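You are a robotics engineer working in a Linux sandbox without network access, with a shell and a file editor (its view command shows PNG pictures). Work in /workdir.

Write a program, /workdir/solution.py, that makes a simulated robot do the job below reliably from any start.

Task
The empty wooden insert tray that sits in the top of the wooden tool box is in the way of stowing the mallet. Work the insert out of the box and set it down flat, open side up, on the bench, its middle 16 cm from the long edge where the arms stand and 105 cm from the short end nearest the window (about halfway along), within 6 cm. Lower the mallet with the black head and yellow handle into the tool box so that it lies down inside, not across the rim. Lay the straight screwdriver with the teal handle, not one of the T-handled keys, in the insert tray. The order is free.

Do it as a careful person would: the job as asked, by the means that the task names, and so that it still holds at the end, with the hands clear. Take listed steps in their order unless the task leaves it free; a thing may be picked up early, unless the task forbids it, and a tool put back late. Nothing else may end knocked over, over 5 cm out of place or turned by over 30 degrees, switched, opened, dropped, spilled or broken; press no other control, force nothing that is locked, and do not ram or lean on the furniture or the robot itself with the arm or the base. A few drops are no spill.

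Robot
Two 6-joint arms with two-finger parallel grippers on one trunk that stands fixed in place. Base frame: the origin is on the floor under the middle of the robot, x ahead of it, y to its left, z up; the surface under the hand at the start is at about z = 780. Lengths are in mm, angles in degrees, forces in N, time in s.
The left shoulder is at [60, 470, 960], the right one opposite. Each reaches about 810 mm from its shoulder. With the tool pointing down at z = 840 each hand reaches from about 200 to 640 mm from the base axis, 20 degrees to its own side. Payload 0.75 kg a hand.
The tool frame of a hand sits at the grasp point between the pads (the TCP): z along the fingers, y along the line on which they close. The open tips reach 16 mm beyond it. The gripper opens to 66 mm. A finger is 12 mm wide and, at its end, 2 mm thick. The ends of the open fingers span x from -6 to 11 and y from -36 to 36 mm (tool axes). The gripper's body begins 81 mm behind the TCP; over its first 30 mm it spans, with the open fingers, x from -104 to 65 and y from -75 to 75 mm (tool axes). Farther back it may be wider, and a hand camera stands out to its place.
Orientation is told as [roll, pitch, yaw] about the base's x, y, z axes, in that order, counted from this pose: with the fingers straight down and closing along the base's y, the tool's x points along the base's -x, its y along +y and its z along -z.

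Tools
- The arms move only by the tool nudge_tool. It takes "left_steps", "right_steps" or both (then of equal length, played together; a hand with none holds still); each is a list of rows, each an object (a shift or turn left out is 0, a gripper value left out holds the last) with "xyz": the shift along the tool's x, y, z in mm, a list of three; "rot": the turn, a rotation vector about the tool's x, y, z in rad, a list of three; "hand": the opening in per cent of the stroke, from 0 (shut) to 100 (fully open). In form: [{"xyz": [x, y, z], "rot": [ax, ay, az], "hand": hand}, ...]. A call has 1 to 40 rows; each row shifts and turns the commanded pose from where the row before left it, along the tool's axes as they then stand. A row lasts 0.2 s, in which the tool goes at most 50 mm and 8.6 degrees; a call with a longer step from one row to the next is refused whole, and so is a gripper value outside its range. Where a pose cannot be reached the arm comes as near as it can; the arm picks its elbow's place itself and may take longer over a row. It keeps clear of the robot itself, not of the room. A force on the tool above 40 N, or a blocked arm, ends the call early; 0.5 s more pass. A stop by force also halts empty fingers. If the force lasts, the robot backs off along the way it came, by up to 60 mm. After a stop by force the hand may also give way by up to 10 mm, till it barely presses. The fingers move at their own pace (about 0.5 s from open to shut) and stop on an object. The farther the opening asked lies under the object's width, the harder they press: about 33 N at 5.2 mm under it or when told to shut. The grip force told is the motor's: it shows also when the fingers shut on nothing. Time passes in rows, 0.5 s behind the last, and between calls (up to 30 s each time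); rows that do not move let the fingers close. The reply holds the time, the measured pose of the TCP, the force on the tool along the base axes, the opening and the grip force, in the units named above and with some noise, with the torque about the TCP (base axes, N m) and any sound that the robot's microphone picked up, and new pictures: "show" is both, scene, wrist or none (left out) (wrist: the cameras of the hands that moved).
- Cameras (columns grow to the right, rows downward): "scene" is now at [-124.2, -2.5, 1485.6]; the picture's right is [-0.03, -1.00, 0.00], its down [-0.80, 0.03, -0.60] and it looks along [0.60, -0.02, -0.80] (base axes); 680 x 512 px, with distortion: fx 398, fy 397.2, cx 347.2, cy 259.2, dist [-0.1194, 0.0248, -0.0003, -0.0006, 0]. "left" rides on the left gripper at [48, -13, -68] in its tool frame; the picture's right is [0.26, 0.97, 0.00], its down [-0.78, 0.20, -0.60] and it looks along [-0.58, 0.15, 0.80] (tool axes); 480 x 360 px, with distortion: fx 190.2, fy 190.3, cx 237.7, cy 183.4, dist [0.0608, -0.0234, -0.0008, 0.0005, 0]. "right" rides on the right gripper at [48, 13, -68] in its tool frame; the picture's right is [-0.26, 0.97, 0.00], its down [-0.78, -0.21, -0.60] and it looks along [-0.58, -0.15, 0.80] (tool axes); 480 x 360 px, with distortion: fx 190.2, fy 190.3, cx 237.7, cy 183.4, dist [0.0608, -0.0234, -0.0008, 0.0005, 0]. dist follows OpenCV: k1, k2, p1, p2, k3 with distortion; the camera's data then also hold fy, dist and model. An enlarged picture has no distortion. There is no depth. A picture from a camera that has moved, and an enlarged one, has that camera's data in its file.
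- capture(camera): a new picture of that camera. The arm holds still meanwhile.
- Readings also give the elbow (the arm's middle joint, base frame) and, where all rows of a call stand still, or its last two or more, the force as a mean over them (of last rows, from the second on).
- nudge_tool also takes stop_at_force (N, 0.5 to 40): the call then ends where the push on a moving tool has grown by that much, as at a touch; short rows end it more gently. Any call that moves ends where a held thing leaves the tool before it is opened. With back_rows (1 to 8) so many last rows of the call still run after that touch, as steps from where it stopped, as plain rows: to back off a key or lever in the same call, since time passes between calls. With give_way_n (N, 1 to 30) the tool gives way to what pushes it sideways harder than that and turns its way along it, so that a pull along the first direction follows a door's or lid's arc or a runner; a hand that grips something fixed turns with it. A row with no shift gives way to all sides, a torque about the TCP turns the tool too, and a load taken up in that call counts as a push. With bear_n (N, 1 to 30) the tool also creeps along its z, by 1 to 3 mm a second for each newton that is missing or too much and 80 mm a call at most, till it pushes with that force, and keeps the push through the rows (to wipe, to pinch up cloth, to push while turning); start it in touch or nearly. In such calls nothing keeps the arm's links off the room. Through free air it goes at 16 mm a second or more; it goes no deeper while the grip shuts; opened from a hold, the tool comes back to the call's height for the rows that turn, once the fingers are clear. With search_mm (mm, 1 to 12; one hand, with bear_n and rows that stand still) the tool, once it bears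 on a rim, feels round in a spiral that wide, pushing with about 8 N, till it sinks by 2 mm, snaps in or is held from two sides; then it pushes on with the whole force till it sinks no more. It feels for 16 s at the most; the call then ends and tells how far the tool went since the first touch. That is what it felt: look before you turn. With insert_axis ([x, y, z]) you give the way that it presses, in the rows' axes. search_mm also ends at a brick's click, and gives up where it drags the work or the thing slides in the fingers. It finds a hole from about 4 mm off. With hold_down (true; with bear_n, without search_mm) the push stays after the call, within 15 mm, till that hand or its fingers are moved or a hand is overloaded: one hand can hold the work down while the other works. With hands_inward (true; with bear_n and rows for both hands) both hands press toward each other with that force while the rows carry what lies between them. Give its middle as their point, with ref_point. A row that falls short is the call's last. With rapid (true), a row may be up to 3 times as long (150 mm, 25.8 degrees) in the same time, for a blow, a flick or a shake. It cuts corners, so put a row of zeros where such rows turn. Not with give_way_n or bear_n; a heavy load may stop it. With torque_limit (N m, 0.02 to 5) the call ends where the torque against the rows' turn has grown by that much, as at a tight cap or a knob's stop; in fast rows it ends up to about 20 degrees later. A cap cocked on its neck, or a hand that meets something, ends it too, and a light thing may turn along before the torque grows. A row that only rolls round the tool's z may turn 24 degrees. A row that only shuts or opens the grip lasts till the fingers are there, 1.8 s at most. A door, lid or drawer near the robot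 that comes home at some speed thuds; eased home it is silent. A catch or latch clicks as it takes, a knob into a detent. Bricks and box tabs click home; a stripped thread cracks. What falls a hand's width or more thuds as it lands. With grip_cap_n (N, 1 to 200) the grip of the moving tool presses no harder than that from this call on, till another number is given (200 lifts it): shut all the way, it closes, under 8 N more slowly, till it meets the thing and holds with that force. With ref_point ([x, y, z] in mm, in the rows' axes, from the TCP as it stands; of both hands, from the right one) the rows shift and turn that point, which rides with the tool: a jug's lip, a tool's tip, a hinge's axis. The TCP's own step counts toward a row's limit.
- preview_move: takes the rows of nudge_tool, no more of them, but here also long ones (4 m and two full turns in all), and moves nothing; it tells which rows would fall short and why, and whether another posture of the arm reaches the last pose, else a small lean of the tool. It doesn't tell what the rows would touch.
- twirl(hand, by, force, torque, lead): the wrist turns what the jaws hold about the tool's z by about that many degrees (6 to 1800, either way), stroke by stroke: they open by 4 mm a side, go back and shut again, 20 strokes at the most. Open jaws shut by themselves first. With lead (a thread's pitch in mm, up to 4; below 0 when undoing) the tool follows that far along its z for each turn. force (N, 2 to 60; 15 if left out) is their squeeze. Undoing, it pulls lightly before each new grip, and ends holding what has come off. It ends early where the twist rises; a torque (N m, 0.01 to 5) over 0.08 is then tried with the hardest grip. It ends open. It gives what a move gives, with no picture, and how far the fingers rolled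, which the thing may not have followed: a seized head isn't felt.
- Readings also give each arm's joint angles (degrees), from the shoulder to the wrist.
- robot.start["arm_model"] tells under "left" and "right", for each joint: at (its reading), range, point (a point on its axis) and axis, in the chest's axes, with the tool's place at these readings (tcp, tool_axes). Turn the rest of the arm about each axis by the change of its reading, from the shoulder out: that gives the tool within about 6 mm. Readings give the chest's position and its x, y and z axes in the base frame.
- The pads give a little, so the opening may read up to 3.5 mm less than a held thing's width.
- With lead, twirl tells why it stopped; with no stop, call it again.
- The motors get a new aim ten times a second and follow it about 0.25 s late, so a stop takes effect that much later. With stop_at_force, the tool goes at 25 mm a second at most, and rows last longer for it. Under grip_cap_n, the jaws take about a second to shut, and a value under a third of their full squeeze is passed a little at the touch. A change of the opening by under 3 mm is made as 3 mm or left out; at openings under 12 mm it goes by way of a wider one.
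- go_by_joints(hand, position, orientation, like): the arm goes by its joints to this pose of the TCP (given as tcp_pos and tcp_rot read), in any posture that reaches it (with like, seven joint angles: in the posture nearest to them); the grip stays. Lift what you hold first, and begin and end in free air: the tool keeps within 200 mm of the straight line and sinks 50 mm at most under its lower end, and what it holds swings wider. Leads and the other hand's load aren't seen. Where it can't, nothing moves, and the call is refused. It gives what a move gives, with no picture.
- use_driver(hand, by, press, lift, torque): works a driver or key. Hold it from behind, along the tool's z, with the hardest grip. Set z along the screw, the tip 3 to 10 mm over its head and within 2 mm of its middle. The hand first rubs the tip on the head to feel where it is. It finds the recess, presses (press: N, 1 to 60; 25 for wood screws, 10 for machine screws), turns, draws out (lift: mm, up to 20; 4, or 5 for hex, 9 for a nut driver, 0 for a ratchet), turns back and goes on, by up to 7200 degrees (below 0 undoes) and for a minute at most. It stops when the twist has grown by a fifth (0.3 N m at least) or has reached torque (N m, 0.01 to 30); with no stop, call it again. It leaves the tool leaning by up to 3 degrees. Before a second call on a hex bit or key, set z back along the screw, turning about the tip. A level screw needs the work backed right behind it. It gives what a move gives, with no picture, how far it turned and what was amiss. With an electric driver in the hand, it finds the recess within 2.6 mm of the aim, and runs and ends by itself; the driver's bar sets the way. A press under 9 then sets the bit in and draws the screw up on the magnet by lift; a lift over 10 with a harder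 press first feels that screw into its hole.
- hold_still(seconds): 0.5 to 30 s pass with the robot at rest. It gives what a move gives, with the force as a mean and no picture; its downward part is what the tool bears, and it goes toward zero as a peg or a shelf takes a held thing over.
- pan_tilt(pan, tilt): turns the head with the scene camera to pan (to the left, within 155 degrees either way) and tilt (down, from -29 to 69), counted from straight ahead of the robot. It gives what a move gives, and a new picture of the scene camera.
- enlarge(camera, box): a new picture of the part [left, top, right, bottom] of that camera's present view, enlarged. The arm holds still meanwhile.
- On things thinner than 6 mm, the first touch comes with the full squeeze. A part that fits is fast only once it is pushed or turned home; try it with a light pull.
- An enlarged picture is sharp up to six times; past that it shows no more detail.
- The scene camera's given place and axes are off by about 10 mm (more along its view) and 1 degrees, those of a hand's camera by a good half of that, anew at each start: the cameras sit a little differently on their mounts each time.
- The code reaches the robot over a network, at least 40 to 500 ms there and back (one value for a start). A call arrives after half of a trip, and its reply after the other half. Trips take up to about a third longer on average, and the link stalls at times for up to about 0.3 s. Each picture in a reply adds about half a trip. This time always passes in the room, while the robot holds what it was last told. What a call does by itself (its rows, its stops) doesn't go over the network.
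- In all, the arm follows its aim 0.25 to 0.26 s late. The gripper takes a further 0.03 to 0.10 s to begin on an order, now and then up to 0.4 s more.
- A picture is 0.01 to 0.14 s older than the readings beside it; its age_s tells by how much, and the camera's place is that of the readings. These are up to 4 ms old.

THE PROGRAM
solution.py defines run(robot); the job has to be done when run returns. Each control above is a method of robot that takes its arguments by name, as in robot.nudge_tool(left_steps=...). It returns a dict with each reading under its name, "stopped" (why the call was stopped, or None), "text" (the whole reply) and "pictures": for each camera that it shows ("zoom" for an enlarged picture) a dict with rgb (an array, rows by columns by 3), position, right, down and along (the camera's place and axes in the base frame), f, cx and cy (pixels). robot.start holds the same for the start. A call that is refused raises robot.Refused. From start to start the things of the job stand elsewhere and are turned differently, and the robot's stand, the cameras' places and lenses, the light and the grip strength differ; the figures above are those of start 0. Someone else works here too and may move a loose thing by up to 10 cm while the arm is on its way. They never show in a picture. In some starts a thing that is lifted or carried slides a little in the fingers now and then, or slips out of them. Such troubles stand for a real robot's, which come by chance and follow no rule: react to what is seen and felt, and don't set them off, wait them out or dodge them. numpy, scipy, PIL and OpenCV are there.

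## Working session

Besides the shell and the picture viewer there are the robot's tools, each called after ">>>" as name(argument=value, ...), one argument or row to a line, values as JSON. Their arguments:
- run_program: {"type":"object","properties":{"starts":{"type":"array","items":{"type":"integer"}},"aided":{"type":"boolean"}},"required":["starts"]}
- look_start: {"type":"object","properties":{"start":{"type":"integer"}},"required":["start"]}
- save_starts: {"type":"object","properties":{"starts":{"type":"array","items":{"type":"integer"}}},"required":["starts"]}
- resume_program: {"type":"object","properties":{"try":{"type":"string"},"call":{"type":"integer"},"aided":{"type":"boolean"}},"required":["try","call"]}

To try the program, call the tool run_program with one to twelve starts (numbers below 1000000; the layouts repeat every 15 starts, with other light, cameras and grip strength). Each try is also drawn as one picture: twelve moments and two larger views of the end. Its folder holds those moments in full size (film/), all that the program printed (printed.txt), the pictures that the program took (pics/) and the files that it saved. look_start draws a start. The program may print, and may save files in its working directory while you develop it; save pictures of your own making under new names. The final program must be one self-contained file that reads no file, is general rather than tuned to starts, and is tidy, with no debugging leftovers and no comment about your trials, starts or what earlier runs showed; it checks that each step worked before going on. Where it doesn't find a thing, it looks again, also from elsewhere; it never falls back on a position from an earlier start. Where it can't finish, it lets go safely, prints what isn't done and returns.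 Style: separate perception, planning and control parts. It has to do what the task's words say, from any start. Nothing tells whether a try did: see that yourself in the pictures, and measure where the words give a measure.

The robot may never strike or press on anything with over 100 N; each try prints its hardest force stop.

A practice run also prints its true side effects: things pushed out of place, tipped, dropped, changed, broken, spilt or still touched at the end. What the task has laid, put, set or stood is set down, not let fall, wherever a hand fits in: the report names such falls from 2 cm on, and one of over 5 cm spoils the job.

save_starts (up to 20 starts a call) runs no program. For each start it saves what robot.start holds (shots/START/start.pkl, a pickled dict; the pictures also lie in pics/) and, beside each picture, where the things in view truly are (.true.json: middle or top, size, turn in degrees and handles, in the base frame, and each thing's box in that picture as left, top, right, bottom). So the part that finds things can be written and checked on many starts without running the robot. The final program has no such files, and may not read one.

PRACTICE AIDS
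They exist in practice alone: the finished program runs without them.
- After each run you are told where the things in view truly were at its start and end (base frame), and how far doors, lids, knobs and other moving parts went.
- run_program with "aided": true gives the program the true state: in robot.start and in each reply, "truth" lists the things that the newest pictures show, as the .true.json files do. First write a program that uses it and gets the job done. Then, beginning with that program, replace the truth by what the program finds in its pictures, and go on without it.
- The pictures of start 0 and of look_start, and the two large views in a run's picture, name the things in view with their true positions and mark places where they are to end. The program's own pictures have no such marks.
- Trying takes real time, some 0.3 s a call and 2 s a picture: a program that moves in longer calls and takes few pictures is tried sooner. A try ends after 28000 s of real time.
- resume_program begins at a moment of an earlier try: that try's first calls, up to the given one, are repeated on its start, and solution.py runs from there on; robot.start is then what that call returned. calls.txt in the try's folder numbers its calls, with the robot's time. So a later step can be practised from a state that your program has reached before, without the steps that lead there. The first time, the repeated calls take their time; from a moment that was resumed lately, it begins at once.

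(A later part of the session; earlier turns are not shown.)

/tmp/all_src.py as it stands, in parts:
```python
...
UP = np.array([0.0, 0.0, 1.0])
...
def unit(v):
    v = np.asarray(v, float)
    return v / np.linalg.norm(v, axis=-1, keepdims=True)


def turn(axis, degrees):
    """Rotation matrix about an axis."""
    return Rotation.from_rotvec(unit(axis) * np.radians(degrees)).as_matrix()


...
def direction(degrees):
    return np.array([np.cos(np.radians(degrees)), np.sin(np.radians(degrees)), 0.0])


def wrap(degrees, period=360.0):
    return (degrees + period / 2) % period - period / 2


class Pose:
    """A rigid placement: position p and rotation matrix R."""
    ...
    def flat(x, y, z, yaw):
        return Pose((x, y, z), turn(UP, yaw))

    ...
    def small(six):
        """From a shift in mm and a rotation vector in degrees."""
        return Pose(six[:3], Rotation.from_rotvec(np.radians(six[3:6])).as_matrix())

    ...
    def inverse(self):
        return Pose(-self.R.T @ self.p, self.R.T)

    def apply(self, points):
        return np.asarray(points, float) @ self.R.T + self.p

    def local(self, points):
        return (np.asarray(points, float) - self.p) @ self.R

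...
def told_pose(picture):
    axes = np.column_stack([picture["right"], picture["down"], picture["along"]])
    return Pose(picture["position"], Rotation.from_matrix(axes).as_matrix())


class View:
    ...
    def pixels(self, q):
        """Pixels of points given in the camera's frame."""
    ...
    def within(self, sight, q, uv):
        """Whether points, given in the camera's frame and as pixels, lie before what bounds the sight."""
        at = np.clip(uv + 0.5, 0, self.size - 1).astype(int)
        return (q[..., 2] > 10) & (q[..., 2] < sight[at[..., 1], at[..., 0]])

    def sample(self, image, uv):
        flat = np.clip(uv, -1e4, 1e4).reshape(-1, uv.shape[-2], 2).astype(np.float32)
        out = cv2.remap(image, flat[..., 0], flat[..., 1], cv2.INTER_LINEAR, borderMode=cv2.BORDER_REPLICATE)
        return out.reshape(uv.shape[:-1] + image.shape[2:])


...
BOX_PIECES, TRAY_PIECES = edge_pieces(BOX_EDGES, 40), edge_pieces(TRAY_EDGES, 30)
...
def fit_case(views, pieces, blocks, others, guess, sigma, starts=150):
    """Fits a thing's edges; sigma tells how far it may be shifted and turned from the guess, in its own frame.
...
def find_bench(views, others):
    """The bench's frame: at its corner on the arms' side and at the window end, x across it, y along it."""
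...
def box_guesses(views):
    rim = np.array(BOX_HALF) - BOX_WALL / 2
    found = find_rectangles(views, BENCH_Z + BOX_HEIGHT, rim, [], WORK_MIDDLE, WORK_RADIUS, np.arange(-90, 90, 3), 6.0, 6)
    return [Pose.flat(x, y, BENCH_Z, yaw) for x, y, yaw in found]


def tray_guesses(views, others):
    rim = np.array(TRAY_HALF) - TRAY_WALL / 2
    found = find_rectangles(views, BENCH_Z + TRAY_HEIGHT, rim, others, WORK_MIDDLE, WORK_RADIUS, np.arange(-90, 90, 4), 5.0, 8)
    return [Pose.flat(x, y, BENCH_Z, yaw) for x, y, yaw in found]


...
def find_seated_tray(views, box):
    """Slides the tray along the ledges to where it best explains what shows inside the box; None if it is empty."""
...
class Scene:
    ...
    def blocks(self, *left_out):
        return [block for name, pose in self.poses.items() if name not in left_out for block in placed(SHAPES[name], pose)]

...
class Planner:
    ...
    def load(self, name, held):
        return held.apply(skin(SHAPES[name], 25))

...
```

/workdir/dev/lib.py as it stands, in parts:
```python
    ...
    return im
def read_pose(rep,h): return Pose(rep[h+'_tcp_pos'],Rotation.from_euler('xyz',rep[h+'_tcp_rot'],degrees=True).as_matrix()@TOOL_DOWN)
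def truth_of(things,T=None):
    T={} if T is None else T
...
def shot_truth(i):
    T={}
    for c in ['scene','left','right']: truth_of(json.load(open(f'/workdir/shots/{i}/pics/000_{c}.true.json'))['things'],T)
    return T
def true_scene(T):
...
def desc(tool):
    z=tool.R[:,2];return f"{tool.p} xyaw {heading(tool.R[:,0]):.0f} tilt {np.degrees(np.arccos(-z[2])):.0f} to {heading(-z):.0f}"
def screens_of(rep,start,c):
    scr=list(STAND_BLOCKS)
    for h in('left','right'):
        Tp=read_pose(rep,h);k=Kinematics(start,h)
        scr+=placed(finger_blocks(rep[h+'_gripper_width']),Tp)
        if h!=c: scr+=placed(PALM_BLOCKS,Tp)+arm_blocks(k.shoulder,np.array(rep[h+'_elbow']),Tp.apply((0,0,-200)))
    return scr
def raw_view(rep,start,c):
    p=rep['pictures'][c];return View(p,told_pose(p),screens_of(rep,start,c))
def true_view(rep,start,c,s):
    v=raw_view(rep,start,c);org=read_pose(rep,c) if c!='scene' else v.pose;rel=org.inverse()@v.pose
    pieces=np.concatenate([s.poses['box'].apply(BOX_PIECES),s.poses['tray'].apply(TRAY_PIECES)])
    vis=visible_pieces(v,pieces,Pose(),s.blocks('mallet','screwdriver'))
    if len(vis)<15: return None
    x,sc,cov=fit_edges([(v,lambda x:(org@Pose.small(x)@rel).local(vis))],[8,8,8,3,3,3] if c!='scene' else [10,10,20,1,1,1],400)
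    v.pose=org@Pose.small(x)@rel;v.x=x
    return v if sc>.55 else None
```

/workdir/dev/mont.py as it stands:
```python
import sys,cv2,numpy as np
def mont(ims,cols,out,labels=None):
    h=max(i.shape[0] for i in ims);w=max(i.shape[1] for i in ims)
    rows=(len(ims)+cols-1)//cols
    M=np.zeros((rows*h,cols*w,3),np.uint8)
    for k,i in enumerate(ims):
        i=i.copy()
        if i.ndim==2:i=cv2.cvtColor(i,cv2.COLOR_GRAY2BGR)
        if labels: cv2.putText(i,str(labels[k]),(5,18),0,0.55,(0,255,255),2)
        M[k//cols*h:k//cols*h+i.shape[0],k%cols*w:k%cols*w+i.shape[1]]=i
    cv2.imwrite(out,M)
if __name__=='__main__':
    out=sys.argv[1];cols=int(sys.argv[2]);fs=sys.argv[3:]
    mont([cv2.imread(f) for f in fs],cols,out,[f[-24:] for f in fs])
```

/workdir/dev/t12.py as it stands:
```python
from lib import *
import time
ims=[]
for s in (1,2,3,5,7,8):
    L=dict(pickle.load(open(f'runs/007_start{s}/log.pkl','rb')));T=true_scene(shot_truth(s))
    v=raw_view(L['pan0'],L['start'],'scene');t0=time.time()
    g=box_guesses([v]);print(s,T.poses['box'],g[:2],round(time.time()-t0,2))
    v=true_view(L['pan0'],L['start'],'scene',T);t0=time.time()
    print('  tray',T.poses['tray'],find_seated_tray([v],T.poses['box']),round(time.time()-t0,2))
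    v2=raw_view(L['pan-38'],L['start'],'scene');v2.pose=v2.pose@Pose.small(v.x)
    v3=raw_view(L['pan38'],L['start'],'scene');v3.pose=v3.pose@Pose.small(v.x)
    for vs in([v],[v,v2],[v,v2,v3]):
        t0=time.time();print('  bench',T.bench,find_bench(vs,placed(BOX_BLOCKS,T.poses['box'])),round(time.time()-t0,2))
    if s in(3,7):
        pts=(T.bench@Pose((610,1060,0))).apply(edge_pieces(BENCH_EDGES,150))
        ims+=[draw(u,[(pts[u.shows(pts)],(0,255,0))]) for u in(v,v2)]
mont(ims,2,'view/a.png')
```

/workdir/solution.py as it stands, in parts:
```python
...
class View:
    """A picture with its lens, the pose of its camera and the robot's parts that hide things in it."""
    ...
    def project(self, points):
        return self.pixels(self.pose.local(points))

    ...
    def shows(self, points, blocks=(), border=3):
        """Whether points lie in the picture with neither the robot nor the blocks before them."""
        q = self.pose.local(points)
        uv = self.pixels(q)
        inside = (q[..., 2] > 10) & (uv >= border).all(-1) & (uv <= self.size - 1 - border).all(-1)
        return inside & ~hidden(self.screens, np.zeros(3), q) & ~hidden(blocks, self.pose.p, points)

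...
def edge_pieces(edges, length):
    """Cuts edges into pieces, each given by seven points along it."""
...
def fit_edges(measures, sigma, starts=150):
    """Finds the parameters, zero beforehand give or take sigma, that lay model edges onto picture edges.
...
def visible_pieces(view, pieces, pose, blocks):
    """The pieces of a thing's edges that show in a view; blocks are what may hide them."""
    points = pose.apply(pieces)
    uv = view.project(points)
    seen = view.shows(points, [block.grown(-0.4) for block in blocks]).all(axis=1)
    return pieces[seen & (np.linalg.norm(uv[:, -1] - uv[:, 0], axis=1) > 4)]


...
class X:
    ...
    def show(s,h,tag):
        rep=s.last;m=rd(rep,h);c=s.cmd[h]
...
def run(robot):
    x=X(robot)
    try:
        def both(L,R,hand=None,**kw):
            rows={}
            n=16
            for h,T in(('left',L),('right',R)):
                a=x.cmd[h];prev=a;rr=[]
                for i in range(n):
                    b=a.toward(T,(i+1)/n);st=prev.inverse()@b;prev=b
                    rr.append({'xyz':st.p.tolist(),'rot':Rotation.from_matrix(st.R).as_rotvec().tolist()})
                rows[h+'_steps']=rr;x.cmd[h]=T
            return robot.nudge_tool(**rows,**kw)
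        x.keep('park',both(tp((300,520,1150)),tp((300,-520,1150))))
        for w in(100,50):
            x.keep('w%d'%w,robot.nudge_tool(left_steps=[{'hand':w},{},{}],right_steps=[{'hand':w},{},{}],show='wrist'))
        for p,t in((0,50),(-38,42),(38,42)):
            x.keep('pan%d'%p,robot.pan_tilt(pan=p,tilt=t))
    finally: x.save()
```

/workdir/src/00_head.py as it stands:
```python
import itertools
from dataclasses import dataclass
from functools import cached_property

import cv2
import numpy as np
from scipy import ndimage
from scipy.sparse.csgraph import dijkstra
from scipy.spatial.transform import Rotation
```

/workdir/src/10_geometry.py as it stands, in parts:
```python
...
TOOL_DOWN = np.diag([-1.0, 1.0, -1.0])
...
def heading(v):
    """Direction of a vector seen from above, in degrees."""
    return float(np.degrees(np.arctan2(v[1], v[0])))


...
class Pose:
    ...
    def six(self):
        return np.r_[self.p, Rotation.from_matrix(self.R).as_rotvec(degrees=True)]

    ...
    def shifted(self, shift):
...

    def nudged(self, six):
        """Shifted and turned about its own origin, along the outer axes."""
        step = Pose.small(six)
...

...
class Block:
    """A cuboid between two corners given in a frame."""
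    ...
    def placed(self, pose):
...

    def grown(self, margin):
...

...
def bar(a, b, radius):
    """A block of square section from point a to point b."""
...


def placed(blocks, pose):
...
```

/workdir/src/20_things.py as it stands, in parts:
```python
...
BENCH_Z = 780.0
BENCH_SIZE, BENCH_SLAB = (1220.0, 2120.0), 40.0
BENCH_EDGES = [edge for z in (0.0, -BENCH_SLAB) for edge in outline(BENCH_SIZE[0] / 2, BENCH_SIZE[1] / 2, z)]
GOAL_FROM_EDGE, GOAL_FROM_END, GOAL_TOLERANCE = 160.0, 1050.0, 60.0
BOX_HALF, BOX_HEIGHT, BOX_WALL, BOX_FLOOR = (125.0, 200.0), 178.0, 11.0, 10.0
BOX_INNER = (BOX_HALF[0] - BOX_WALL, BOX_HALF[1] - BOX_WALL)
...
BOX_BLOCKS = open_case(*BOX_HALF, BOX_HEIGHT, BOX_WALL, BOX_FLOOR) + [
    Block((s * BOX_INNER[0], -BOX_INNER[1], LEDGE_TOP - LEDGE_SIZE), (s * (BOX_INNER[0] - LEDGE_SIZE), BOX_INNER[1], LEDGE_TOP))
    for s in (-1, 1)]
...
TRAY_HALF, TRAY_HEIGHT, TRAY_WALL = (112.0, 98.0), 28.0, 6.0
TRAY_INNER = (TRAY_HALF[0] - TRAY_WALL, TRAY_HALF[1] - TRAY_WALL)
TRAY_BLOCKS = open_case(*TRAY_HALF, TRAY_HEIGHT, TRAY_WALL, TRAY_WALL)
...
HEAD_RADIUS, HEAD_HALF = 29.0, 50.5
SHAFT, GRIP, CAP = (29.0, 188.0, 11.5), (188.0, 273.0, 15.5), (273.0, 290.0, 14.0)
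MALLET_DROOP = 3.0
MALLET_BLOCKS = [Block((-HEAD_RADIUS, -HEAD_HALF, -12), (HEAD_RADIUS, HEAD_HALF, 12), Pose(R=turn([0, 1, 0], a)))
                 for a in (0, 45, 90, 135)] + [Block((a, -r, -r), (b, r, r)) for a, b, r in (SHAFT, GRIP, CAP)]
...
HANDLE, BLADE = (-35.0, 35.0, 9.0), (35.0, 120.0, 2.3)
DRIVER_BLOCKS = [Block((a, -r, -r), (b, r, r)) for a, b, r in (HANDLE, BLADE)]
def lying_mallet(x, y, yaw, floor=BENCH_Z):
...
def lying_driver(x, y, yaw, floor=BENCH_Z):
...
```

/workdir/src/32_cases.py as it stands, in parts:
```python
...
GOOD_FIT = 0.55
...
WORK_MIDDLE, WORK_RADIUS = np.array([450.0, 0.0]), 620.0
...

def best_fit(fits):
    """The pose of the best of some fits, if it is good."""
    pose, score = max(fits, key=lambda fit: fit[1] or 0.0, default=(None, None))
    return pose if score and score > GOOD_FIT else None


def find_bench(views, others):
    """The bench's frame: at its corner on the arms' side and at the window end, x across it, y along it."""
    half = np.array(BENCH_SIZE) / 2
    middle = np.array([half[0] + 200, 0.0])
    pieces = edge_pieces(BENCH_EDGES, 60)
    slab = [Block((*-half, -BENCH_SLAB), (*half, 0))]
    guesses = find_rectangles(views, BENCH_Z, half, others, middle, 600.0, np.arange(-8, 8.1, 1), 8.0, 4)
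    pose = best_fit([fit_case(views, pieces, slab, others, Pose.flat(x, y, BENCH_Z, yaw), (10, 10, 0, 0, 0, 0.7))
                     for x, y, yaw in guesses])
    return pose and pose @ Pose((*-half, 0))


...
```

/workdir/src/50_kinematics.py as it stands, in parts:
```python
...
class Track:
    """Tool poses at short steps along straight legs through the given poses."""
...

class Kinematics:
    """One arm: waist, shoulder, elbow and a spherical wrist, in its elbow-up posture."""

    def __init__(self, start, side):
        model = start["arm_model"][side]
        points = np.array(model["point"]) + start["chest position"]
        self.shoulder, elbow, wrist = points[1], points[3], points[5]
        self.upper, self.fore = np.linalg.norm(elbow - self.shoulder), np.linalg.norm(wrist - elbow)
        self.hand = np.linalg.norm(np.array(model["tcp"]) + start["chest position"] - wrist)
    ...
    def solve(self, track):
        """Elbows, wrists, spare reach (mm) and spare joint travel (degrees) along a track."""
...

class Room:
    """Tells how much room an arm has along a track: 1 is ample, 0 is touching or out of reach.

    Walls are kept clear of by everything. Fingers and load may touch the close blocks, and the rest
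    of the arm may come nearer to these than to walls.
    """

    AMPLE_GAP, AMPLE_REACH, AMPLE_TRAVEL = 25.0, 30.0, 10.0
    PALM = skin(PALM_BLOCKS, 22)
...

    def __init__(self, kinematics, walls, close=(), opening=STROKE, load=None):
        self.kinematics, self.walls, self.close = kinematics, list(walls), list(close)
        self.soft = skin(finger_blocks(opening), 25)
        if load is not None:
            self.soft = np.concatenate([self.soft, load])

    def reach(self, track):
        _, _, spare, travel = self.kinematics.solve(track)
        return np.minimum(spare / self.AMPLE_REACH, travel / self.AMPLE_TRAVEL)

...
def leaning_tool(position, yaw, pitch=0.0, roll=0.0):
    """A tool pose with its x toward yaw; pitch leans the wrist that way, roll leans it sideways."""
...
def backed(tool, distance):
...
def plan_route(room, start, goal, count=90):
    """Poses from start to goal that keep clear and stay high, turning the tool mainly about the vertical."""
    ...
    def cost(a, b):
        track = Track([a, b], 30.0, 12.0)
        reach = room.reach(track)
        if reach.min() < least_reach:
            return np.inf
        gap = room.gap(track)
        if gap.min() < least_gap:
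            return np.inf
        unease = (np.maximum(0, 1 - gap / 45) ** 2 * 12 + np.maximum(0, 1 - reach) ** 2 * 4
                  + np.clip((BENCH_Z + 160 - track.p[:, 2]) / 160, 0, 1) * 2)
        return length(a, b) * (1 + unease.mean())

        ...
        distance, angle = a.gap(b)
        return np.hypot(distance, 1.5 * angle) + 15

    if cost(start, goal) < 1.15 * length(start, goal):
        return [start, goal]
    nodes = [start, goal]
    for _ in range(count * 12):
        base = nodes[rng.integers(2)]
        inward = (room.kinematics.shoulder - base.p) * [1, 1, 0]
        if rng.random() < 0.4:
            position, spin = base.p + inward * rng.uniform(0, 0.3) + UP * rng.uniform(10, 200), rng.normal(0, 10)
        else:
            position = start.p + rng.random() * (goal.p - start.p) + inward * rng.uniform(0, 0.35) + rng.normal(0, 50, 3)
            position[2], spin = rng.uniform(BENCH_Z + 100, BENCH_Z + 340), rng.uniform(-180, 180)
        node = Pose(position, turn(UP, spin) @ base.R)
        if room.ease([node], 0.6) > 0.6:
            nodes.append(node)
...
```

```bash
cd /workdir; sed -i 's/BENCH_SIZE, BENCH_SLAB = (1220.0, 2120.0), 40.0/BENCH_SIZE, BENCH_SLAB = (1200.0, 2100.0), 42.0/' src/20_things.py
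python - <<'EOF'
p='/workdir/src/32_cases.py';s=open(p).read()
s=s.replace("def best_fit(fits):","def best_fit(fits, least=GOOD_FIT):").replace("score > GOOD_FIT else None","score > least else None")
s=s.replace("                     for x, y, yaw in guesses])\n","                     for x, y, yaw in guesses], 0.35)\n")
open(p,'w').write(s)
EOF
cat > src/34_tools.py <<'EOF'
# ----------------------------------------------------------------------------
# Perception: the mallet and the screwdriver
# ----------------------------------------------------------------------------

YELLOW, DARK, TEAL = range(3)


class Silhouette:
    """Spots along the outline of a thing made of painted rods, where its paint should stand out from what is beside it.

    Each rod is (start, end, radius, paint, the ends that stand free).
    """

    def __init__(self, rods):
        rows = []
        for start, end, radius, paint, free_ends in rods:
            start, end = np.array(start, float), np.array(end, float)
            axis, count = unit(end - start), max(1, round(np.linalg.norm(end - start) / 12))
            for share, side, gap in itertools.product((np.arange(count) + 0.5) / count, (-1, 1), (0.25, 0.7)):
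                rows.append((*(start + share * (end - start)), *axis, side * radius, 0, side, 0, gap * radius, paint))
            for (way, point), side, gap in itertools.product(((-1, start), (1, end)), (-0.4, 0.4), (0.3, 0.7, 1.3)):
                bulge = way * radius * (way in free_ends)
                rows.append((*point, *axis, side * radius, bulge, 0, way, gap * min(radius, 12), paint))
        rows = np.array(rows)
        self.centres, self.axes, self.paint = rows[:, :3], rows[:, 3:6], rows[:, 11].astype(int)
        self.side, self.bulge, self.out_side, self.out_along, self.gap = rows[:, 6:11].T[..., None]

    def contrasts(self, view, sight, positions, turns):
        """For each pose and spot, how well the paint stands out (-1 to 1), and whether the spot is in sight."""
        turns = (view.pose.R.T @ turns).transpose(0, 2, 1)
        centres, axes = self.centres @ turns + view.pose.local(positions)[:, None], self.axes @ turns
        rays = unit(centres)
        across = np.cross(axes, rays)
        sine = np.linalg.norm(across, axis=-1, keepdims=True) + 1e-6
        across /= sine
        slant = np.minimum(np.sqrt(np.maximum(1 - sine ** 2, 0)) / sine, 1.5)
        edge = centres + self.side * across + self.bulge * slant * axes
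        outward = (self.out_side * across + self.out_along * axes) * np.maximum(self.gap, 1.5 * centres[..., 2:] / view.focal[0])
        values, seen = [], True
        for q in (edge - outward, edge + outward):
            uv = view.pixels(q)
            seen = seen & view.within(sight, q, uv)
            values.append(view.sample(view.paints, uv)[:, np.arange(len(self.paint)), self.paint])
        return np.tanh(values[0] - values[1]), seen

    def scores(self, sights, positions, turns):
        """From 0 to 1, how well the thing shows at each pose in some (view, sight) pairs."""
        total, count = 0.0, 0.25 * len(self.paint)
        for view, sight in sights:
            contrast, seen = self.contrasts(view, sight, positions, turns)
            total, count = total + (contrast * seen).sum(axis=1), count + seen.sum(axis=1)
        return total / count

    def share_seen(self, sights, pose):
        return np.any([self.contrasts(*pair, pose.p[None], pose.R[None])[1] for pair in sights], axis=0).mean()

    def fit(self, sights, frame, offset, sigma, rounds=6, count=160):
        """Shifts and turns the frame along its own axes, by about sigma, till the thing at that offset shows best."""
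        rng = np.random.default_rng(0)
        sigma = np.array(sigma, float)
        mean, spread = np.zeros(6), np.diag((sigma > 0) * 1.0)
        for _ in range(rounds):
            steps = mean + rng.normal(size=(count, 6)) @ spread.T * (sigma > 0)
            steps[0] = mean
            turns = frame.R @ Rotation.from_rotvec(np.radians((steps * sigma)[:, 3:])).as_matrix()
            scores = self.scores(sights, frame.apply((steps * sigma)[:, :3]) + turns @ offset.p, turns @ offset.R)
            best = steps[np.argsort(0.003 * (steps ** 2).sum(axis=1) - scores)[:count // 8]]
            mean, spread = best.mean(axis=0), 1.2 * np.linalg.cholesky(np.cov(best.T) + 1e-3 * np.eye(6))
        pose = frame @ Pose.small(mean * sigma) @ offset
        return pose, float(self.scores(sights, pose.p[None], pose.R[None])[0])


def along_x(part, paint, free_ends=()):
    return (part[0], 0, 0), (part[1], 0, 0), part[2], paint, free_ends


class ToolFinder:
    """Finds a tool that lies level, starting from the spots that have the paint of its handle."""

    def __init__(self, rods, lying):
        self.whole, self.handle, self.lying = Silhouette(rods), Silhouette(rods[:1]), lying
        start, end, self.radius, self.paint, _ = rods[0]
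        self.span = start[0], end[0]
        self.middle = Pose((np.mean(self.span), 0, 0))

    def seeds(self, view, sight, z, count=30):
        """Points on a level, a handle's width apart, that are richest in the handle's paint."""
        ticks = np.arange(-WORK_RADIUS - 150, WORK_RADIUS + 150, 3.0)
        points = np.dstack([*np.meshgrid(WORK_MIDDLE[0] + ticks, WORK_MIDDLE[1] + ticks), np.full((len(ticks),) * 2, z)])
        q = view.pose.local(points)
        uv = view.pixels(q)
        paint = np.tanh(0.4 * view.sample(view.paints, uv)[..., self.paint]) * view.within(sight, q, uv)
        rich = cv2.GaussianBlur(paint, (0, 0), self.radius / 6) - cv2.GaussianBlur(paint, (0, 0), self.radius / 1.2)
        seeds = []
        while len(seeds) < count and rich.max() > 0.06:
            row, column = np.unravel_index(rich.argmax(), rich.shape)
            seeds.append(points[row, column])
            cv2.circle(rich, (int(column), int(row)), 11, 0.0, -1)
        return np.reshape(seeds, (-1, 3))

    def guesses(self, sights, floor):
        """Rough poses, the likeliest first."""
        level = self.lying(0, 0, 0, floor)
        seeds = np.concatenate([self.seeds(*pair, (level @ self.middle).p[2]) for pair in sights])
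        yaws = np.arange(0, 180, 6.0)
        spins = np.array([turn(UP, yaw) @ level.R for yaw in yaws])
        options = []
        for seed in seeds:
            yaw = yaws[self.handle.scores(sights, seed - spins @ self.middle.p, spins).argmax()]
            poses = [self.lying(*(seed - direction(way) * along)[:2], way, floor)
                     for way in (yaw, yaw + 180) for along in np.arange(*self.span, 8.0)]
            scores = self.whole.scores(sights, np.array([p.p for p in poses]), np.array([p.R for p in poses]))
            options.append((scores.max(), poses[scores.argmax()]))
        return [pose for score, pose in sorted(options, key=lambda option: -option[0]) if score > 0.1]

    def refit(self, sights, pose, floor, spread=6.0):
        pose = self.lying(*pose.p[:2], pose.yaw, floor)
        frame = Pose.flat(*(pose @ self.middle).p, pose.yaw)
        return self.whole.fit(sights, frame, frame.inverse() @ pose, (1.5 * spread, spread, 0, 0, 0, 0.7 * spread))

    def search(self, sights, floor, count):
        """Up to count different (pose, score) pairs, the best first."""
        found = []
        for guess in self.guesses(sights, floor):
            if len(found) < count and all((guess @ self.middle).gap(pose @ self.middle)[0] > 30 for pose, _ in found):
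                found.append(self.refit(sights, guess, floor))
        return sorted(found, key=lambda fit: -fit[1])


MALLET_FINDER = ToolFinder([along_x(SHAFT, YELLOW), along_x(GRIP, DARK), along_x(CAP, YELLOW, (1,)),
                            ((0, -HEAD_HALF, 0), (0, HEAD_HALF, 0), HEAD_RADIUS, DARK, (-1, 1))], lying_mallet)
DRIVER_FINDER = ToolFinder([along_x(HANDLE, TEAL, (-1, 1))], lying_driver)


def shaft_evidence(sights, pose, start, way):
    """From 0 to 1, how clearly a thin rod runs from a point of a handle in about that way; None if out of sight."""
    best = None
    offsets = np.arange(-9, 9.1, 0.75)
    for (view, sight), swing in itertools.product(sights, np.arange(-9, 9.1, 1.5)):
        line = Pose(start, turn(UP, way + swing))
        points = (pose @ line).apply(np.dstack([*np.meshgrid(np.arange(14, 76, 2.0), offsets), np.zeros((len(offsets), 31))]))
        q = view.pose.local(points)
        uv = view.pixels(q)
        seen = view.within(sight, q, uv).all(axis=0)
        if seen.sum() < 12:
            continue
        strip = view.sample(view.shade, uv)[:, seen].mean(axis=-1)
        bend = np.abs(strip[3:-3] - (strip[:-6] + strip[6:]) / 2)
        sign = np.median(strip[3:-3] - (strip[:-6] + strip[6:]) / 2, axis=1)
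        value = np.minimum(np.abs(sign), np.percentile(bend, 30, axis=1))[np.abs(offsets[3:-3]) < 4].max()
        best = max(best or 0.0, float(value ** 2 / (value ** 2 + 0.05 ** 2)))
    return best


EOF
cat > dev/t14.py <<'EOF'
from lib import *
import time
def fmt(x): return 'None' if x is None else f'{x:.2f}'
for i in range(int(sys.argv[1]),int(sys.argv[2])):
    rep=pickle.load(open(f'shots/{i}/start.pkl','rb'));T=true_scene(shot_truth(i%15))
    v=true_view(rep,rep,'scene',T)
    if v is None: print(i,'nocal');continue
    S=[(v,v.sight(T.blocks('mallet','screwdriver')))];t0=time.time()
    F=MALLET_FINDER.search(S,780,3);t1=time.time()
    m=T.poses['mallet'];print(i,'M seen %.2f'%MALLET_FINDER.whole.share_seen(S,m),[f'{sc:.2f} {m.local(p.p)[:2]} {wrap(p.yaw-m.yaw):.1f}' for p,sc in F],round(t1-t0,1))
    if 'screwdriver' not in T.poses: continue
    m=T.poses['screwdriver'];F=DRIVER_FINDER.search(S,780,4)
    print('    D seen %.2f'%DRIVER_FINDER.whole.share_seen(S,m),[f'{sc:.2f} {m.local(p.p)[:2]} {wrap(p.yaw-m.yaw):.0f} '+' '.join(fmt(shaft_evidence(S,p,direction(w)*(35 if w%180==0 else 5),w)) for w in(0,180,90,270)) for p,sc in F[:3]],round(time.time()-t1,1))
EOF
python dev/t12.py | grep bench; python dev/t14.py 0 20
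```

```text
  bench [240.0, -720.0, 780.0] [0.0, 0.0, 0.0] [239.9, -723.4, 780.0] [0.0, 0.0, 0.2] 0.38
  bench [240.0, -720.0, 780.0] [0.0, 0.0, 0.0] [239.3, -720.8, 780.0] [0.0, 0.0, 0.1] 0.6
  bench [240.0, -720.0, 780.0] [0.0, 0.0, 0.0] [239.0, -720.5, 780.0] [0.0, 0.0, 0.1] 0.8
  bench [240.0, -670.0, 780.0] [0.0, 0.0, 0.0] [238.8, -669.7, 780.0] [0.0, 0.0, 0.1] 0.39
  bench [240.0, -670.0, 780.0] [0.0, 0.0, 0.0] [239.5, -667.6, 780.0] [0.0, 0.0, 0.1] 0.62
  bench [240.0, -670.0, 780.0] [0.0, 0.0, 0.0] [240.0, -668.0, 780.0] [0.0, 0.0, 0.2] 0.82
  bench [190.0, -720.0, 780.0] [0.0, 0.0, 0.0] [195.9, -723.9, 780.0] [0.0, 0.0, 0.4] 0.31
  bench [190.0, -720.0, 780.0] [0.0, 0.0, 0.0] [196.1, -722.0, 780.0] [0.0, 0.0, 0.4] 0.48
  bench [190.0, -720.0, 780.0] [0.0, 0.0, 0.0] [197.7, -722.3, 780.0] [0.0, 0.0, 0.4] 0.65
  bench [190.0, -720.0, 780.0] [0.0, 0.0, 0.0] [196.2, -727.2, 780.0] [0.0, 0.0, 0.6] 0.32
  bench [190.0, -720.0, 780.0] [0.0, 0.0, 0.0] [194.2, -725.0, 780.0] [0.0, 0.0, 0.5] 0.5
  bench [190.0, -720.0, 780.0] [0.0, 0.0, 0.0] [195.8, -724.0, 780.0] [0.0, 0.0, 0.4] 0.7
  bench [290.0, -720.0, 780.0] [0.0, 0.0, 0.0] [289.4, -721.1, 780.0] [0.0, 0.0, 0.1] 0.41
  bench [290.0, -720.0, 780.0] [0.0, 0.0, 0.0] [288.9, -718.7, 780.0] [0.0, 0.0, 0.1] 0.67
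  bench [290.0, -720.0, 780.0] [0.0, 0.0, 0.0] [289.2, -718.8, 780.0] [0.0, 0.0, 0.1] 0.9
  bench [240.0, -670.0, 780.0] [0.0, 0.0, 0.0] [240.3, -675.6, 780.0] [0.0, 0.0, 0.2] 0.38
  bench [240.0, -670.0, 780.0] [0.0, 0.0, 0.0] [239.7, -672.5, 780.0] [0.0, 0.0, 0.2] 0.61
  bench [240.0, -670.0, 780.0] [0.0, 0.0, 0.0] [239.1, -671.7, 780.0] [0.0, 0.0, 0.1] 0.8
0 M seen 0.86 ['0.71 [-0.4 -1. ] -0.2', '0.22 [ -34.7 -480.6] 138.0', '0.20 [ 144.4 -186.8] -110.5'] 0.2
    D seen 0.97 ['0.75 [-5.1  3.6] -165 None 0.00 0.02 0.01', '0.63 [-237.1 -164.1] 105 None 0.24 0.11 None', '0.62 [-186.4 -300.6] -136 0.00 None None 0.17'] 0.1
1 M seen 0.37 ['0.53 [-0.5  8.1] -3.5', '0.22 [345.4 274.3] -69.9', '0.20 [738.9 632.3] -17.8'] 0.3
    D seen 0.50 ['0.70 [3.  4.4] 169 None 0.14 None 0.01', '0.59 [-187.4 -109.4] 88 None 0.19 None None', '0.48 [ 165.2 -130.5] 104 0.01 None 0.00 0.00'] 0.1
2 M seen 0.88 ['0.68 [-1.5 -7.8] 1.1', '0.31 [  -81.9 -1089.1] 65.5', '0.30 [ 276.3 -146.6] -87.0'] 0.3
    D seen 0.17 ['0.53 [-175.3  126.8] -32 None 0.00 0.03 None', '0.52 [-53.9 198.1] -151 0.14 None None None', '0.39 [-234.   142.4] -10 0.20 0.00 0.00 0.01'] 0.1
3 M seen 0.68 ['0.67 [ 4.2 -3.2] 1.4', '0.26 [915.8 598.3] -158.1', '0.24 [427.5 227.2] 138.9'] 0.3
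    D seen 0.67 ['0.74 [-4.5  1.6] 5 0.60 0.00 0.00 None', '0.66 [  91.2 -186.3] 16 0.19 None None 0.32', '0.47 [ 247.2 -123.3] 13 0.26 0.08 0.00 0.02'] 0.1
4 M seen 0.62 ['0.55 [ 5. -1.] 2.1', '0.28 [464.4 692.2] 59.2', '0.21 [-418.9  528.6] -126.3'] 0.2
    D seen 0.56 ['0.71 [1.5 5.7] -5 0.08 None 0.00 0.00', '0.39 [-168.6 -262.6] 100 0.03 0.08 0.00 0.00', '0.27 [-198.  -104.1] 72 None 0.03 None None'] 0.1
5 M seen 0.92 ['0.71 [-3.6 -3.3] 0.5', '0.21 [ 173.5 -810.7] -128.2', '0.18 [ 141.6 -455.8] 169.3'] 0.2
    D seen 1.00 ['0.79 [ 1.1 -3.4] 170 0.00 0.17 0.01 0.00', '0.67 [212.3 213.8] 120 0.21 None None 0.23', '0.43 [113.3 359.2] -43 0.21 None 0.00 None'] 0.1
6 M seen 0.78 ['0.70 [ 0.1 -6. ] 0.5', '0.27 [-857.6 -494.6] 31.0', '0.22 [-507.9 -218.9] 103.6'] 0.3
    D seen 0.67 ['0.72 [ 6.2 -3.9] -0 None 0.00 None 0.00', '0.62 [-72.2 230.8] 72 0.00 None 0.05 0.15', '0.50 [ 66.2 184.6] -41 None 0.11 None None'] 0.1
7 M seen 0.63 ['0.63 [ 2.5 -0.3] 1.4', '0.34 [730.5 523.5] 59.1', '0.30 [  37.4 -237.6] 104.8'] 0.3
    D seen 1.00 ['0.79 [-2.6  2.6] -8 0.38 0.00 0.00 0.01', '0.46 [-175.5 -209.8] 99 None 0.19 None None', '0.44 [-101.7 -319.6] 119 0.19 0.01 0.15 0.00'] 0.1
8 M seen 0.49 ['0.58 [ 7.4 -5.7] 1.9', '0.30 [250.8 744. ] 16.2', '0.30 [ 621.6 -299.3] -105.6'] 0.3
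    D seen 1.00 ['0.79 [ 0.5 -1.4] 172 0.00 0.23 0.00 0.00', '0.56 [274.1 147.8] -68 None 0.13 0.00 None', '0.53 [935.5 700.9] -147 0.00 0.00 0.00 0.00'] 0.1
9 M seen 0.45 ['0.55 [1.3 3.1] 0.7', '0.33 [751.5 463.5] 12.7', '0.27 [-333.1 -238.5] 78.3'] 0.3
    D seen 0.28 ['0.63 [-5.4 -1.7] -8 None None None None', '0.57 [123.9 164.8] -27 None 0.28 None None', '0.53 [-16.4 202. ] 88 0.00 None 0.03 0.35'] 0.1
10 M seen 0.77 ['0.68 [ 7.2 -3.8] 0.7', '0.26 [  5.5 928.8] 36.1', '0.26 [-30.3  73.8] 107.0'] 0.3
    D seen 0.39 ['0.63 [-102.1  139.4] 126 0.00 None None 0.06', '0.60 [2.9 3.3] 10 None 0.00 None 0.00', '0.49 [ 37.8 165.1] -5 None 0.21 None None'] 0.1
11 M seen 1.00 ['0.65 [5.8 4.8] -0.2', '0.27 [-376.5  117.2] -53.9', '0.21 [716.4 246.8] -89.6'] 0.3
    D seen 0.00 ['0.39 [-169.9 -178.1] -155 0.00 None 0.01 0.06', '0.38 [-196.5 -191.7] -151 0.00 0.03 0.01 0.03', '0.35 [ 160.3 -154.2] -96 None 0.00 0.00 None'] 0.1
12 M seen 0.41 ['0.52 [2.5 4.5] 1.5', '0.29 [-93.5 441.4] -20.2', '0.25 [-171.7  111.8] 89.6'] 0.3
    D seen 0.75 ['0.73 [12.7 -4.6] 10 None 0.02 0.00 0.01', '0.69 [160.8 170.3] -39 None 0.07 0.10 None', '0.58 [ 42.8 247.7] 78 0.00 None None 0.09'] 0.1
13 M seen 0.65 ['0.66 [-3.7 -5.3] 1.1', '0.28 [ 268.7 -903.9] -172.6', '0.19 [ 391.8 -102.2] -76.8'] 0.3
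    D seen 1.00 ['0.79 [-0.6 -2.2] 170 0.00 0.17 0.00 0.00', '0.60 [205.1 270.6] 134 0.09 None None 0.43', '0.53 [-67.5  68.2] 84 None 0.00 0.02 0.06'] 0.1
14 M seen 0.71 ['0.67 [-1.1 -7.5] 1.3', '0.31 [  39.1 -865.9] -146.0', '0.28 [ 283.6 -110.1] -87.1'] 0.3
    D seen 0.56 ['0.70 [ 2.4 -3. ] -175 None 0.41 0.00 None', '0.53 [ 50.2 235. ] -15 None None 0.03 None', '0.30 [-115.7  -78.8] 151 None 0.00 0.00 None'] 0.1
15 M seen 0.87 ['0.71 [ 1.2 -6.5] 0.5', '0.37 [165.4 -28.2] 165.4', '0.25 [ 189.4 -182.3] -111.4'] 0.3
    D seen 1.00 ['0.79 [-0.2  5.3] -15 0.02 None 0.00 0.00', '0.60 [-229.3 -161.9] 92 None 0.15 None None', '0.60 [ 121.2 -163.2] 102 0.00 None None 0.00'] 0.2
16 M seen 0.39 ['0.55 [-2.2  5.4] 1.4', '0.22 [774.6 481.6] 82.8', '0.21 [473.8   6.7] -20.4'] 0.2
    D seen 0.56 ['0.70 [4.  8.2] -19 0.00 None 0.00 None', '0.55 [ 162.6 -124. ] 102 0.00 None 0.00 0.00', '0.52 [-192.5 -102.5] 95 None 0.07 None None'] 0.1
17 M seen 0.65 ['0.64 [-2.3 -4.5] 0.7', '0.31 [-401.3 -225. ] -80.7', '0.27 [-260.3 -266.4] -141.3'] 0.3
    D seen 0.00 [] 0.0
18 M seen 0.70 ['0.60 [ 2.9 -2.7] 2.3', '0.28 [-23.3 102.8] 84.7', '0.27 [-69.9  98.8] 81.4'] 0.3
    D seen 0.67 ['0.73 [-1.3  0.1] 174 0.00 None None None', '0.65 [  95.1 -191.1] -151 None None 0.01 None', '0.49 [ 264.8 -138.5] 25 None 0.15 None 0.00'] 0.1
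19 M seen 0.99 ['0.72 [ 6.7 -3.8] 1.6', '0.33 [625.1 939.2] -139.2', '0.24 [-270.5 -241.1] 125.3'] 0.3
    D seen 0.36 ['0.63 [1.8 4.8] -173 None 0.02 0.61 0.00', '0.48 [-168.6 -255.7] -81 0.05 0.01 0.00 0.00', '0.47 [-207.6 -100.4] 95 None 0.18 None None'] 0.1
```

```bash
cd /workdir; python - <<'EOF'
p='src/34_tools.py';s=open(p).read()
s=s.replace("        return np.tanh(values[0] - values[1]), seen\n","        step = values[0] - values[1]\n        return step / (0.8 + np.abs(step)), seen\n")
open(p,'w').write(s)

# ---- robot model: kinematics move next to the robot's shape
p='src/50_kinematics.py';s=open(p).read()
a=s.index("class Kinematics:");b=s.index("class Room:")
s=s[:a]+s[b:]
s=s.replace("def __init__(self, kinematics, walls, close=(), opening=STROKE, load=None):\n        self.kinematics, self.walls, self.close = kinematics, list(walls), list(close)","def __init__(self, model, walls, close=(), opening=STROKE, load=None):\n        self.model, self.walls, self.close = model, list(walls), list(close)")
s=s.replace("self.kinematics.solve(track)","self.model.posture(track)").replace("room.kinematics.shoulder","room.model.shoulder")
s=s.replace("+ np.clip((BENCH_Z + 160 - track.p[:, 2]) / 160, 0, 1) * 2)","+ np.clip((BENCH_Z + 200 - track.p[:, 2]) / 200, 0, 1) * 3)")
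open(p,'w').write(s)
EOF
cat > src/25_robot_shape.py <<'EOF'
# ----------------------------------------------------------------------------
# What the robot looks like (its hand in the tool frame, its stand in the base frame)
# ----------------------------------------------------------------------------

SIDES = ("left", "right")
TIP, STROKE = 17.0, 66.0
PALM_BLOCKS = [Block((-28, -75, -116), (26, 75, -81)), Block((-104, -26, -140), (-28, 26, -84)),
               Block((42, -24, -88), (65, 24, -67)), Block((-36, -36, -215), (36, 36, -116))]
STAND_BLOCKS = [Block((-200, -640, 700), (182, 640, 838))] + [
    Block((-30, s * 385, 838), (145, s * 555, 985)) for s in (-1, 1)]


def finger_blocks(opening):
    steps = ((TIP, 2, -4, 10, 7), (2, -14, -8, 15, 14), (-14, -32, -11, 20, 23), (-32, -81, -18, 30, 42))
    return [Block((x0, s * opening / 2, z0), (x1, s * (opening / 2 + thick), z1))
            for s in (-1, 1) for z0, z1, x0, x1, thick in steps]


def fingertips(opening):
    return np.array([(x, s * (opening / 2 + 1), TIP) for x in (-3, 9) for s in (-1, 1)])


def finger_edges(side, opening):
    """The fingers' outline as the camera on that hand sees it."""
    near, y, end = (-1 if side == "left" else 1), opening / 2 + 1.2, 20.7
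    edges = [((8.2, near * (y - 2.5), end), (13.2, near * (y + 8.7), -5)), ((8.2, -near * y, end), (14, -near * y, -5))]
    for s in (-1, 1):
        edges += [((8.2, s * y, end), (-2.8, s * y, end)), ((-2.8, s * y, end), (-10, s * y, -20))]
    return edges


def read_pose(reply, side):
    angles = Rotation.from_euler("xyz", reply[side + "_tcp_rot"], degrees=True)
    return Pose(reply[side + "_tcp_pos"], angles.as_matrix() @ TOOL_DOWN)


class ArmModel:
    """One arm's links, and how far its hand and its camera lie from where the readings put them."""

    SAG = 10.0

    def __init__(self, start, side):
        self.side = side
        model = start["arm_model"][side]
        points = np.array(model["point"]) + start["chest position"]
        self.shoulder, elbow, wrist = points[1], points[3], points[5]
        self.upper, self.fore = np.linalg.norm(elbow - self.shoulder), np.linalg.norm(wrist - elbow)
        self.hand = np.linalg.norm(np.array(model["tcp"]) + start["chest position"] - wrist)
        self.sense = np.sign(model["axis"][0][2])
        self.limits = np.array(model["range"])[[0, 1, 3, 4, 5, 6]]
        self.crook = np.radians(model["at"][3]) - np.arccos(unit(elbow - self.shoulder) @ unit(wrist - elbow))
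        self.offset, self.twist = np.zeros(3), np.eye(3)
        self.camera = read_pose(start, side).inverse() @ told_pose(start["pictures"][side])

    def tool(self, reply):
        read = read_pose(reply, self.side)
        return Pose(read.p + self.offset, read.R @ self.twist)

    def opening(self, reply):
        return reply[self.side + "_gripper_width"]

    def as_read(self, tool):
        return Pose(tool.p - self.offset, tool.R @ self.twist.T)

    def correct(self, reply, tool):
        """Takes note that the tool truly had this pose at those readings."""
        read = read_pose(reply, self.side)
        self.offset, self.twist = tool.p - read.p, read.R.T @ tool.R

    def fingers(self, reply):
        return placed(finger_blocks(self.opening(reply)), self.tool(reply))

    def links(self, reply):
        tool, elbow = self.tool(reply), np.array(reply[self.side + "_elbow"])
        wrist = tool.apply((0, 0, -self.hand))
        return placed(PALM_BLOCKS, tool) + [bar(self.shoulder, elbow, 60), Block(elbow - 75, elbow + 75),
                                            bar(elbow, wrist, 28), bar(wrist + 0.4 * (elbow - wrist), wrist, 42)]

    def posture(self, track):
        """Elbows, wrists, spare reach (mm) and spare joint travel (degrees) along a track, with the elbow up."""
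        turns = track.R @ self.twist.T
        d = track.p - self.offset + self.SAG * UP - self.hand * turns[:, :, 2] - self.shoulder
        span = np.linalg.norm(d, axis=1)
        longest = self.upper + self.fore
        spare = np.minimum(longest - span, np.hypot(d[:, 0], d[:, 1]) - 150)
        s = np.clip(span, 100, longest - 0.01)
        way = np.arctan2(d[:, 1], d[:, 0])
        lean = np.arccos(d[:, 2] / span) - np.arccos((self.upper ** 2 + s ** 2 - self.fore ** 2) / (2 * self.upper * s))
        bend = np.arccos((s ** 2 - self.upper ** 2 - self.fore ** 2) / (2 * self.upper * self.fore))
        elbows = self.shoulder + self.upper * np.c_[np.sin(lean) * np.cos(way), np.sin(lean) * np.sin(way), np.cos(lean)]
        M = Rotation.from_euler("ZY", np.c_[way, lean + bend]).as_matrix().transpose(0, 2, 1) @ turns
        joints = np.degrees(np.c_[self.sense * way, lean - self.crook, bend + self.crook,
                                  self.sense * np.unwrap(np.arctan2(M[:, 1, 2], M[:, 0, 2])),
                                  np.arccos(np.clip(M[:, 2, 2], -1, 1)),
                                  self.sense * np.unwrap(np.arctan2(M[:, 2, 1], -M[:, 2, 0]))])
        travel = np.minimum(joints - self.limits[:, 0], self.limits[:, 1] - joints).min(axis=1)
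        return elbows, track.p - self.hand * track.R[:, :, 2], spare, np.minimum(travel, joints[:, 4] - 12)


EOF
cat >> src/10_geometry.py <<'EOF'
def skin(blocks, step):
    return np.concatenate([block.skin(step) for block in blocks])


EOF
cat >> src/20_things.py <<'EOF'
SHAPES = {"box": BOX_BLOCKS, "tray": TRAY_BLOCKS, "mallet": MALLET_BLOCKS, "screwdriver": DRIVER_BLOCKS}
TOOL_ENDS = {"mallet": [(0, -HEAD_HALF, 0), (0, HEAD_HALF, 0), (-HEAD_RADIUS, 0, 0), (CAP[1], 0, 0)],
             "screwdriver": [(HANDLE[0], 0, 0), (BLADE[1], 0, 0)]}


class Scene:
    """Where the things are, as far as known."""

    def __init__(self):
        self.poses = {}
        self.bench = None

    def blocks(self, *left_out):
        return [block for name, pose in self.poses.items() if name not in left_out for block in placed(SHAPES[name], pose)]

    def holds(self, case, points, slack=0.0):
        """Whether all the points lie over the inside of the box or the tray."""
        inner = np.array(BOX_INNER if case == "box" else TRAY_INNER)
        return case in self.poses and bool((np.abs(self.poses[case].local(points)[..., :2]) < inner + slack).all())

    def floor_under(self, point):
        """The height of the topmost floor at a place."""
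        if self.holds("tray", point):
            return self.poses["tray"].p[2] + TRAY_WALL
        return BENCH_Z + BOX_FLOOR * self.holds("box", point)

    def lies_in(self, name, case):
        """Whether a tool lies wholly inside the box or the tray, below its rim."""
        if name not in self.poses or case not in self.poses:
            return False
        ends = self.poses[name].apply(TOOL_ENDS[name])
        heights = self.poses[case].local(ends)[:, 2]
        return self.holds(case, ends, 8.0) and 0 < heights.min() and heights.max() < (BOX_HEIGHT if case == "box" else TRAY_HEIGHT)

    @property
    def tray_seated(self):
        return "tray" in self.poses and self.holds("box", self.poses["tray"].p)

    @property
    def tray_goal(self):
        return self.bench.apply((GOAL_FROM_EDGE, GOAL_FROM_END, 0.0))


EOF
cat > src/36_observer.py <<'EOF'
# ----------------------------------------------------------------------------
# Perception: keeping the scene and the cameras' errors up to date
# ----------------------------------------------------------------------------

HEAD_ERROR = (10, 10, 20, 1, 1, 1)
MOUNT_ERROR = (4, 4, 4, 0.5, 0.5, 0.5)
HAND_ERROR, HAND_DRIFT = (8, 8, 8, 3, 3, 3), (3, 3, 3, 1.5, 1.5, 1.5)
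LYING_DRIFT = (6, 6, 0, 0, 0, 2)
CLEAR_MALLET, CLEAR_HANDLE, CLEAR_BLADE = 0.36, 0.36, 0.45


class Observer:
    """Turns the robot's replies into views, and views into the poses of the things."""

    def __init__(self, models, scene):
        self.models, self.scene = models, scene
        self.head_error = Pose()

    def view(self, reply, camera):
        screens = list(STAND_BLOCKS)
        for side, model in self.models.items():
            screens += model.fingers(reply) + (model.links(reply) if side != camera else [])
        picture = reply["pictures"][camera]
        if camera == "scene":
            return View(picture, told_pose(picture) @ self.head_error, screens)
        return View(picture, self.models[camera].tool(reply) @ self.models[camera].camera, screens)

    def enlarged(self, view, picture):
        """The view of an enlarged part of a view of the head's camera."""
        told = view.pose @ self.head_error.inverse()
        return View(picture, view.pose @ told.inverse() @ told_pose(picture), placed(view.screens, view.pose))

    def landmarks(self, view, held=()):
        """The edges of the box and the tray that show in a view."""
        blocks = self.scene.blocks() + list(held)
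        return np.concatenate([visible_pieces(view, self.scene.poses[name].apply(pieces), Pose(), blocks)
                               for name, pieces in (("box", BOX_PIECES), ("tray", TRAY_PIECES)) if name in self.scene.poses])

    def calibrate_mount(self, side, replies):
        """Finds where a hand's camera sits by its pictures of the fingers."""
        model = self.models[side]
        measures = [(self.view(reply, side),
                     lambda x, p=edge_pieces(finger_edges(side, model.opening(reply)), 8): model.camera.nudged(x).local(p))
                    for reply in replies]
        x, score, _ = fit_edges(measures, MOUNT_ERROR, 300)
        if score > GOOD_FIT:
            model.camera = model.camera.nudged(x)

    def calibrate_hand(self, side, reply, sigma=HAND_DRIFT, held=()):
        """Finds where a hand truly is by what its camera sees of the box and the tray; tells whether it could."""
        model, view = self.models[side], self.view(reply, side)
        tool, pieces = model.tool(reply), self.landmarks(view, held)
        if len(pieces) < 12:
            return False
        x, score, _ = fit_edges([(view, lambda x: (tool @ Pose.small(x) @ model.camera).local(pieces))], sigma, 400)
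        if score > GOOD_FIT:
            model.correct(reply, tool @ Pose.small(x))
        return score > GOOD_FIT

    def calibrate_head(self, reply, box_sigma):
        """Fits the error of the head's camera along with the box's pose; returns how well the edges fit."""
        view, box = self.view(reply, "scene"), self.scene.poses["box"]
        pieces = box.local(self.landmarks(view))
        if len(pieces) < 30:
            return 0.0

        def moved(x):
            return box @ Pose.flat(x[6], x[7], 0, x[8])

        x, score, _ = fit_edges([(view, lambda x: (view.pose @ Pose.small(x)).local(moved(x).apply(pieces)))],
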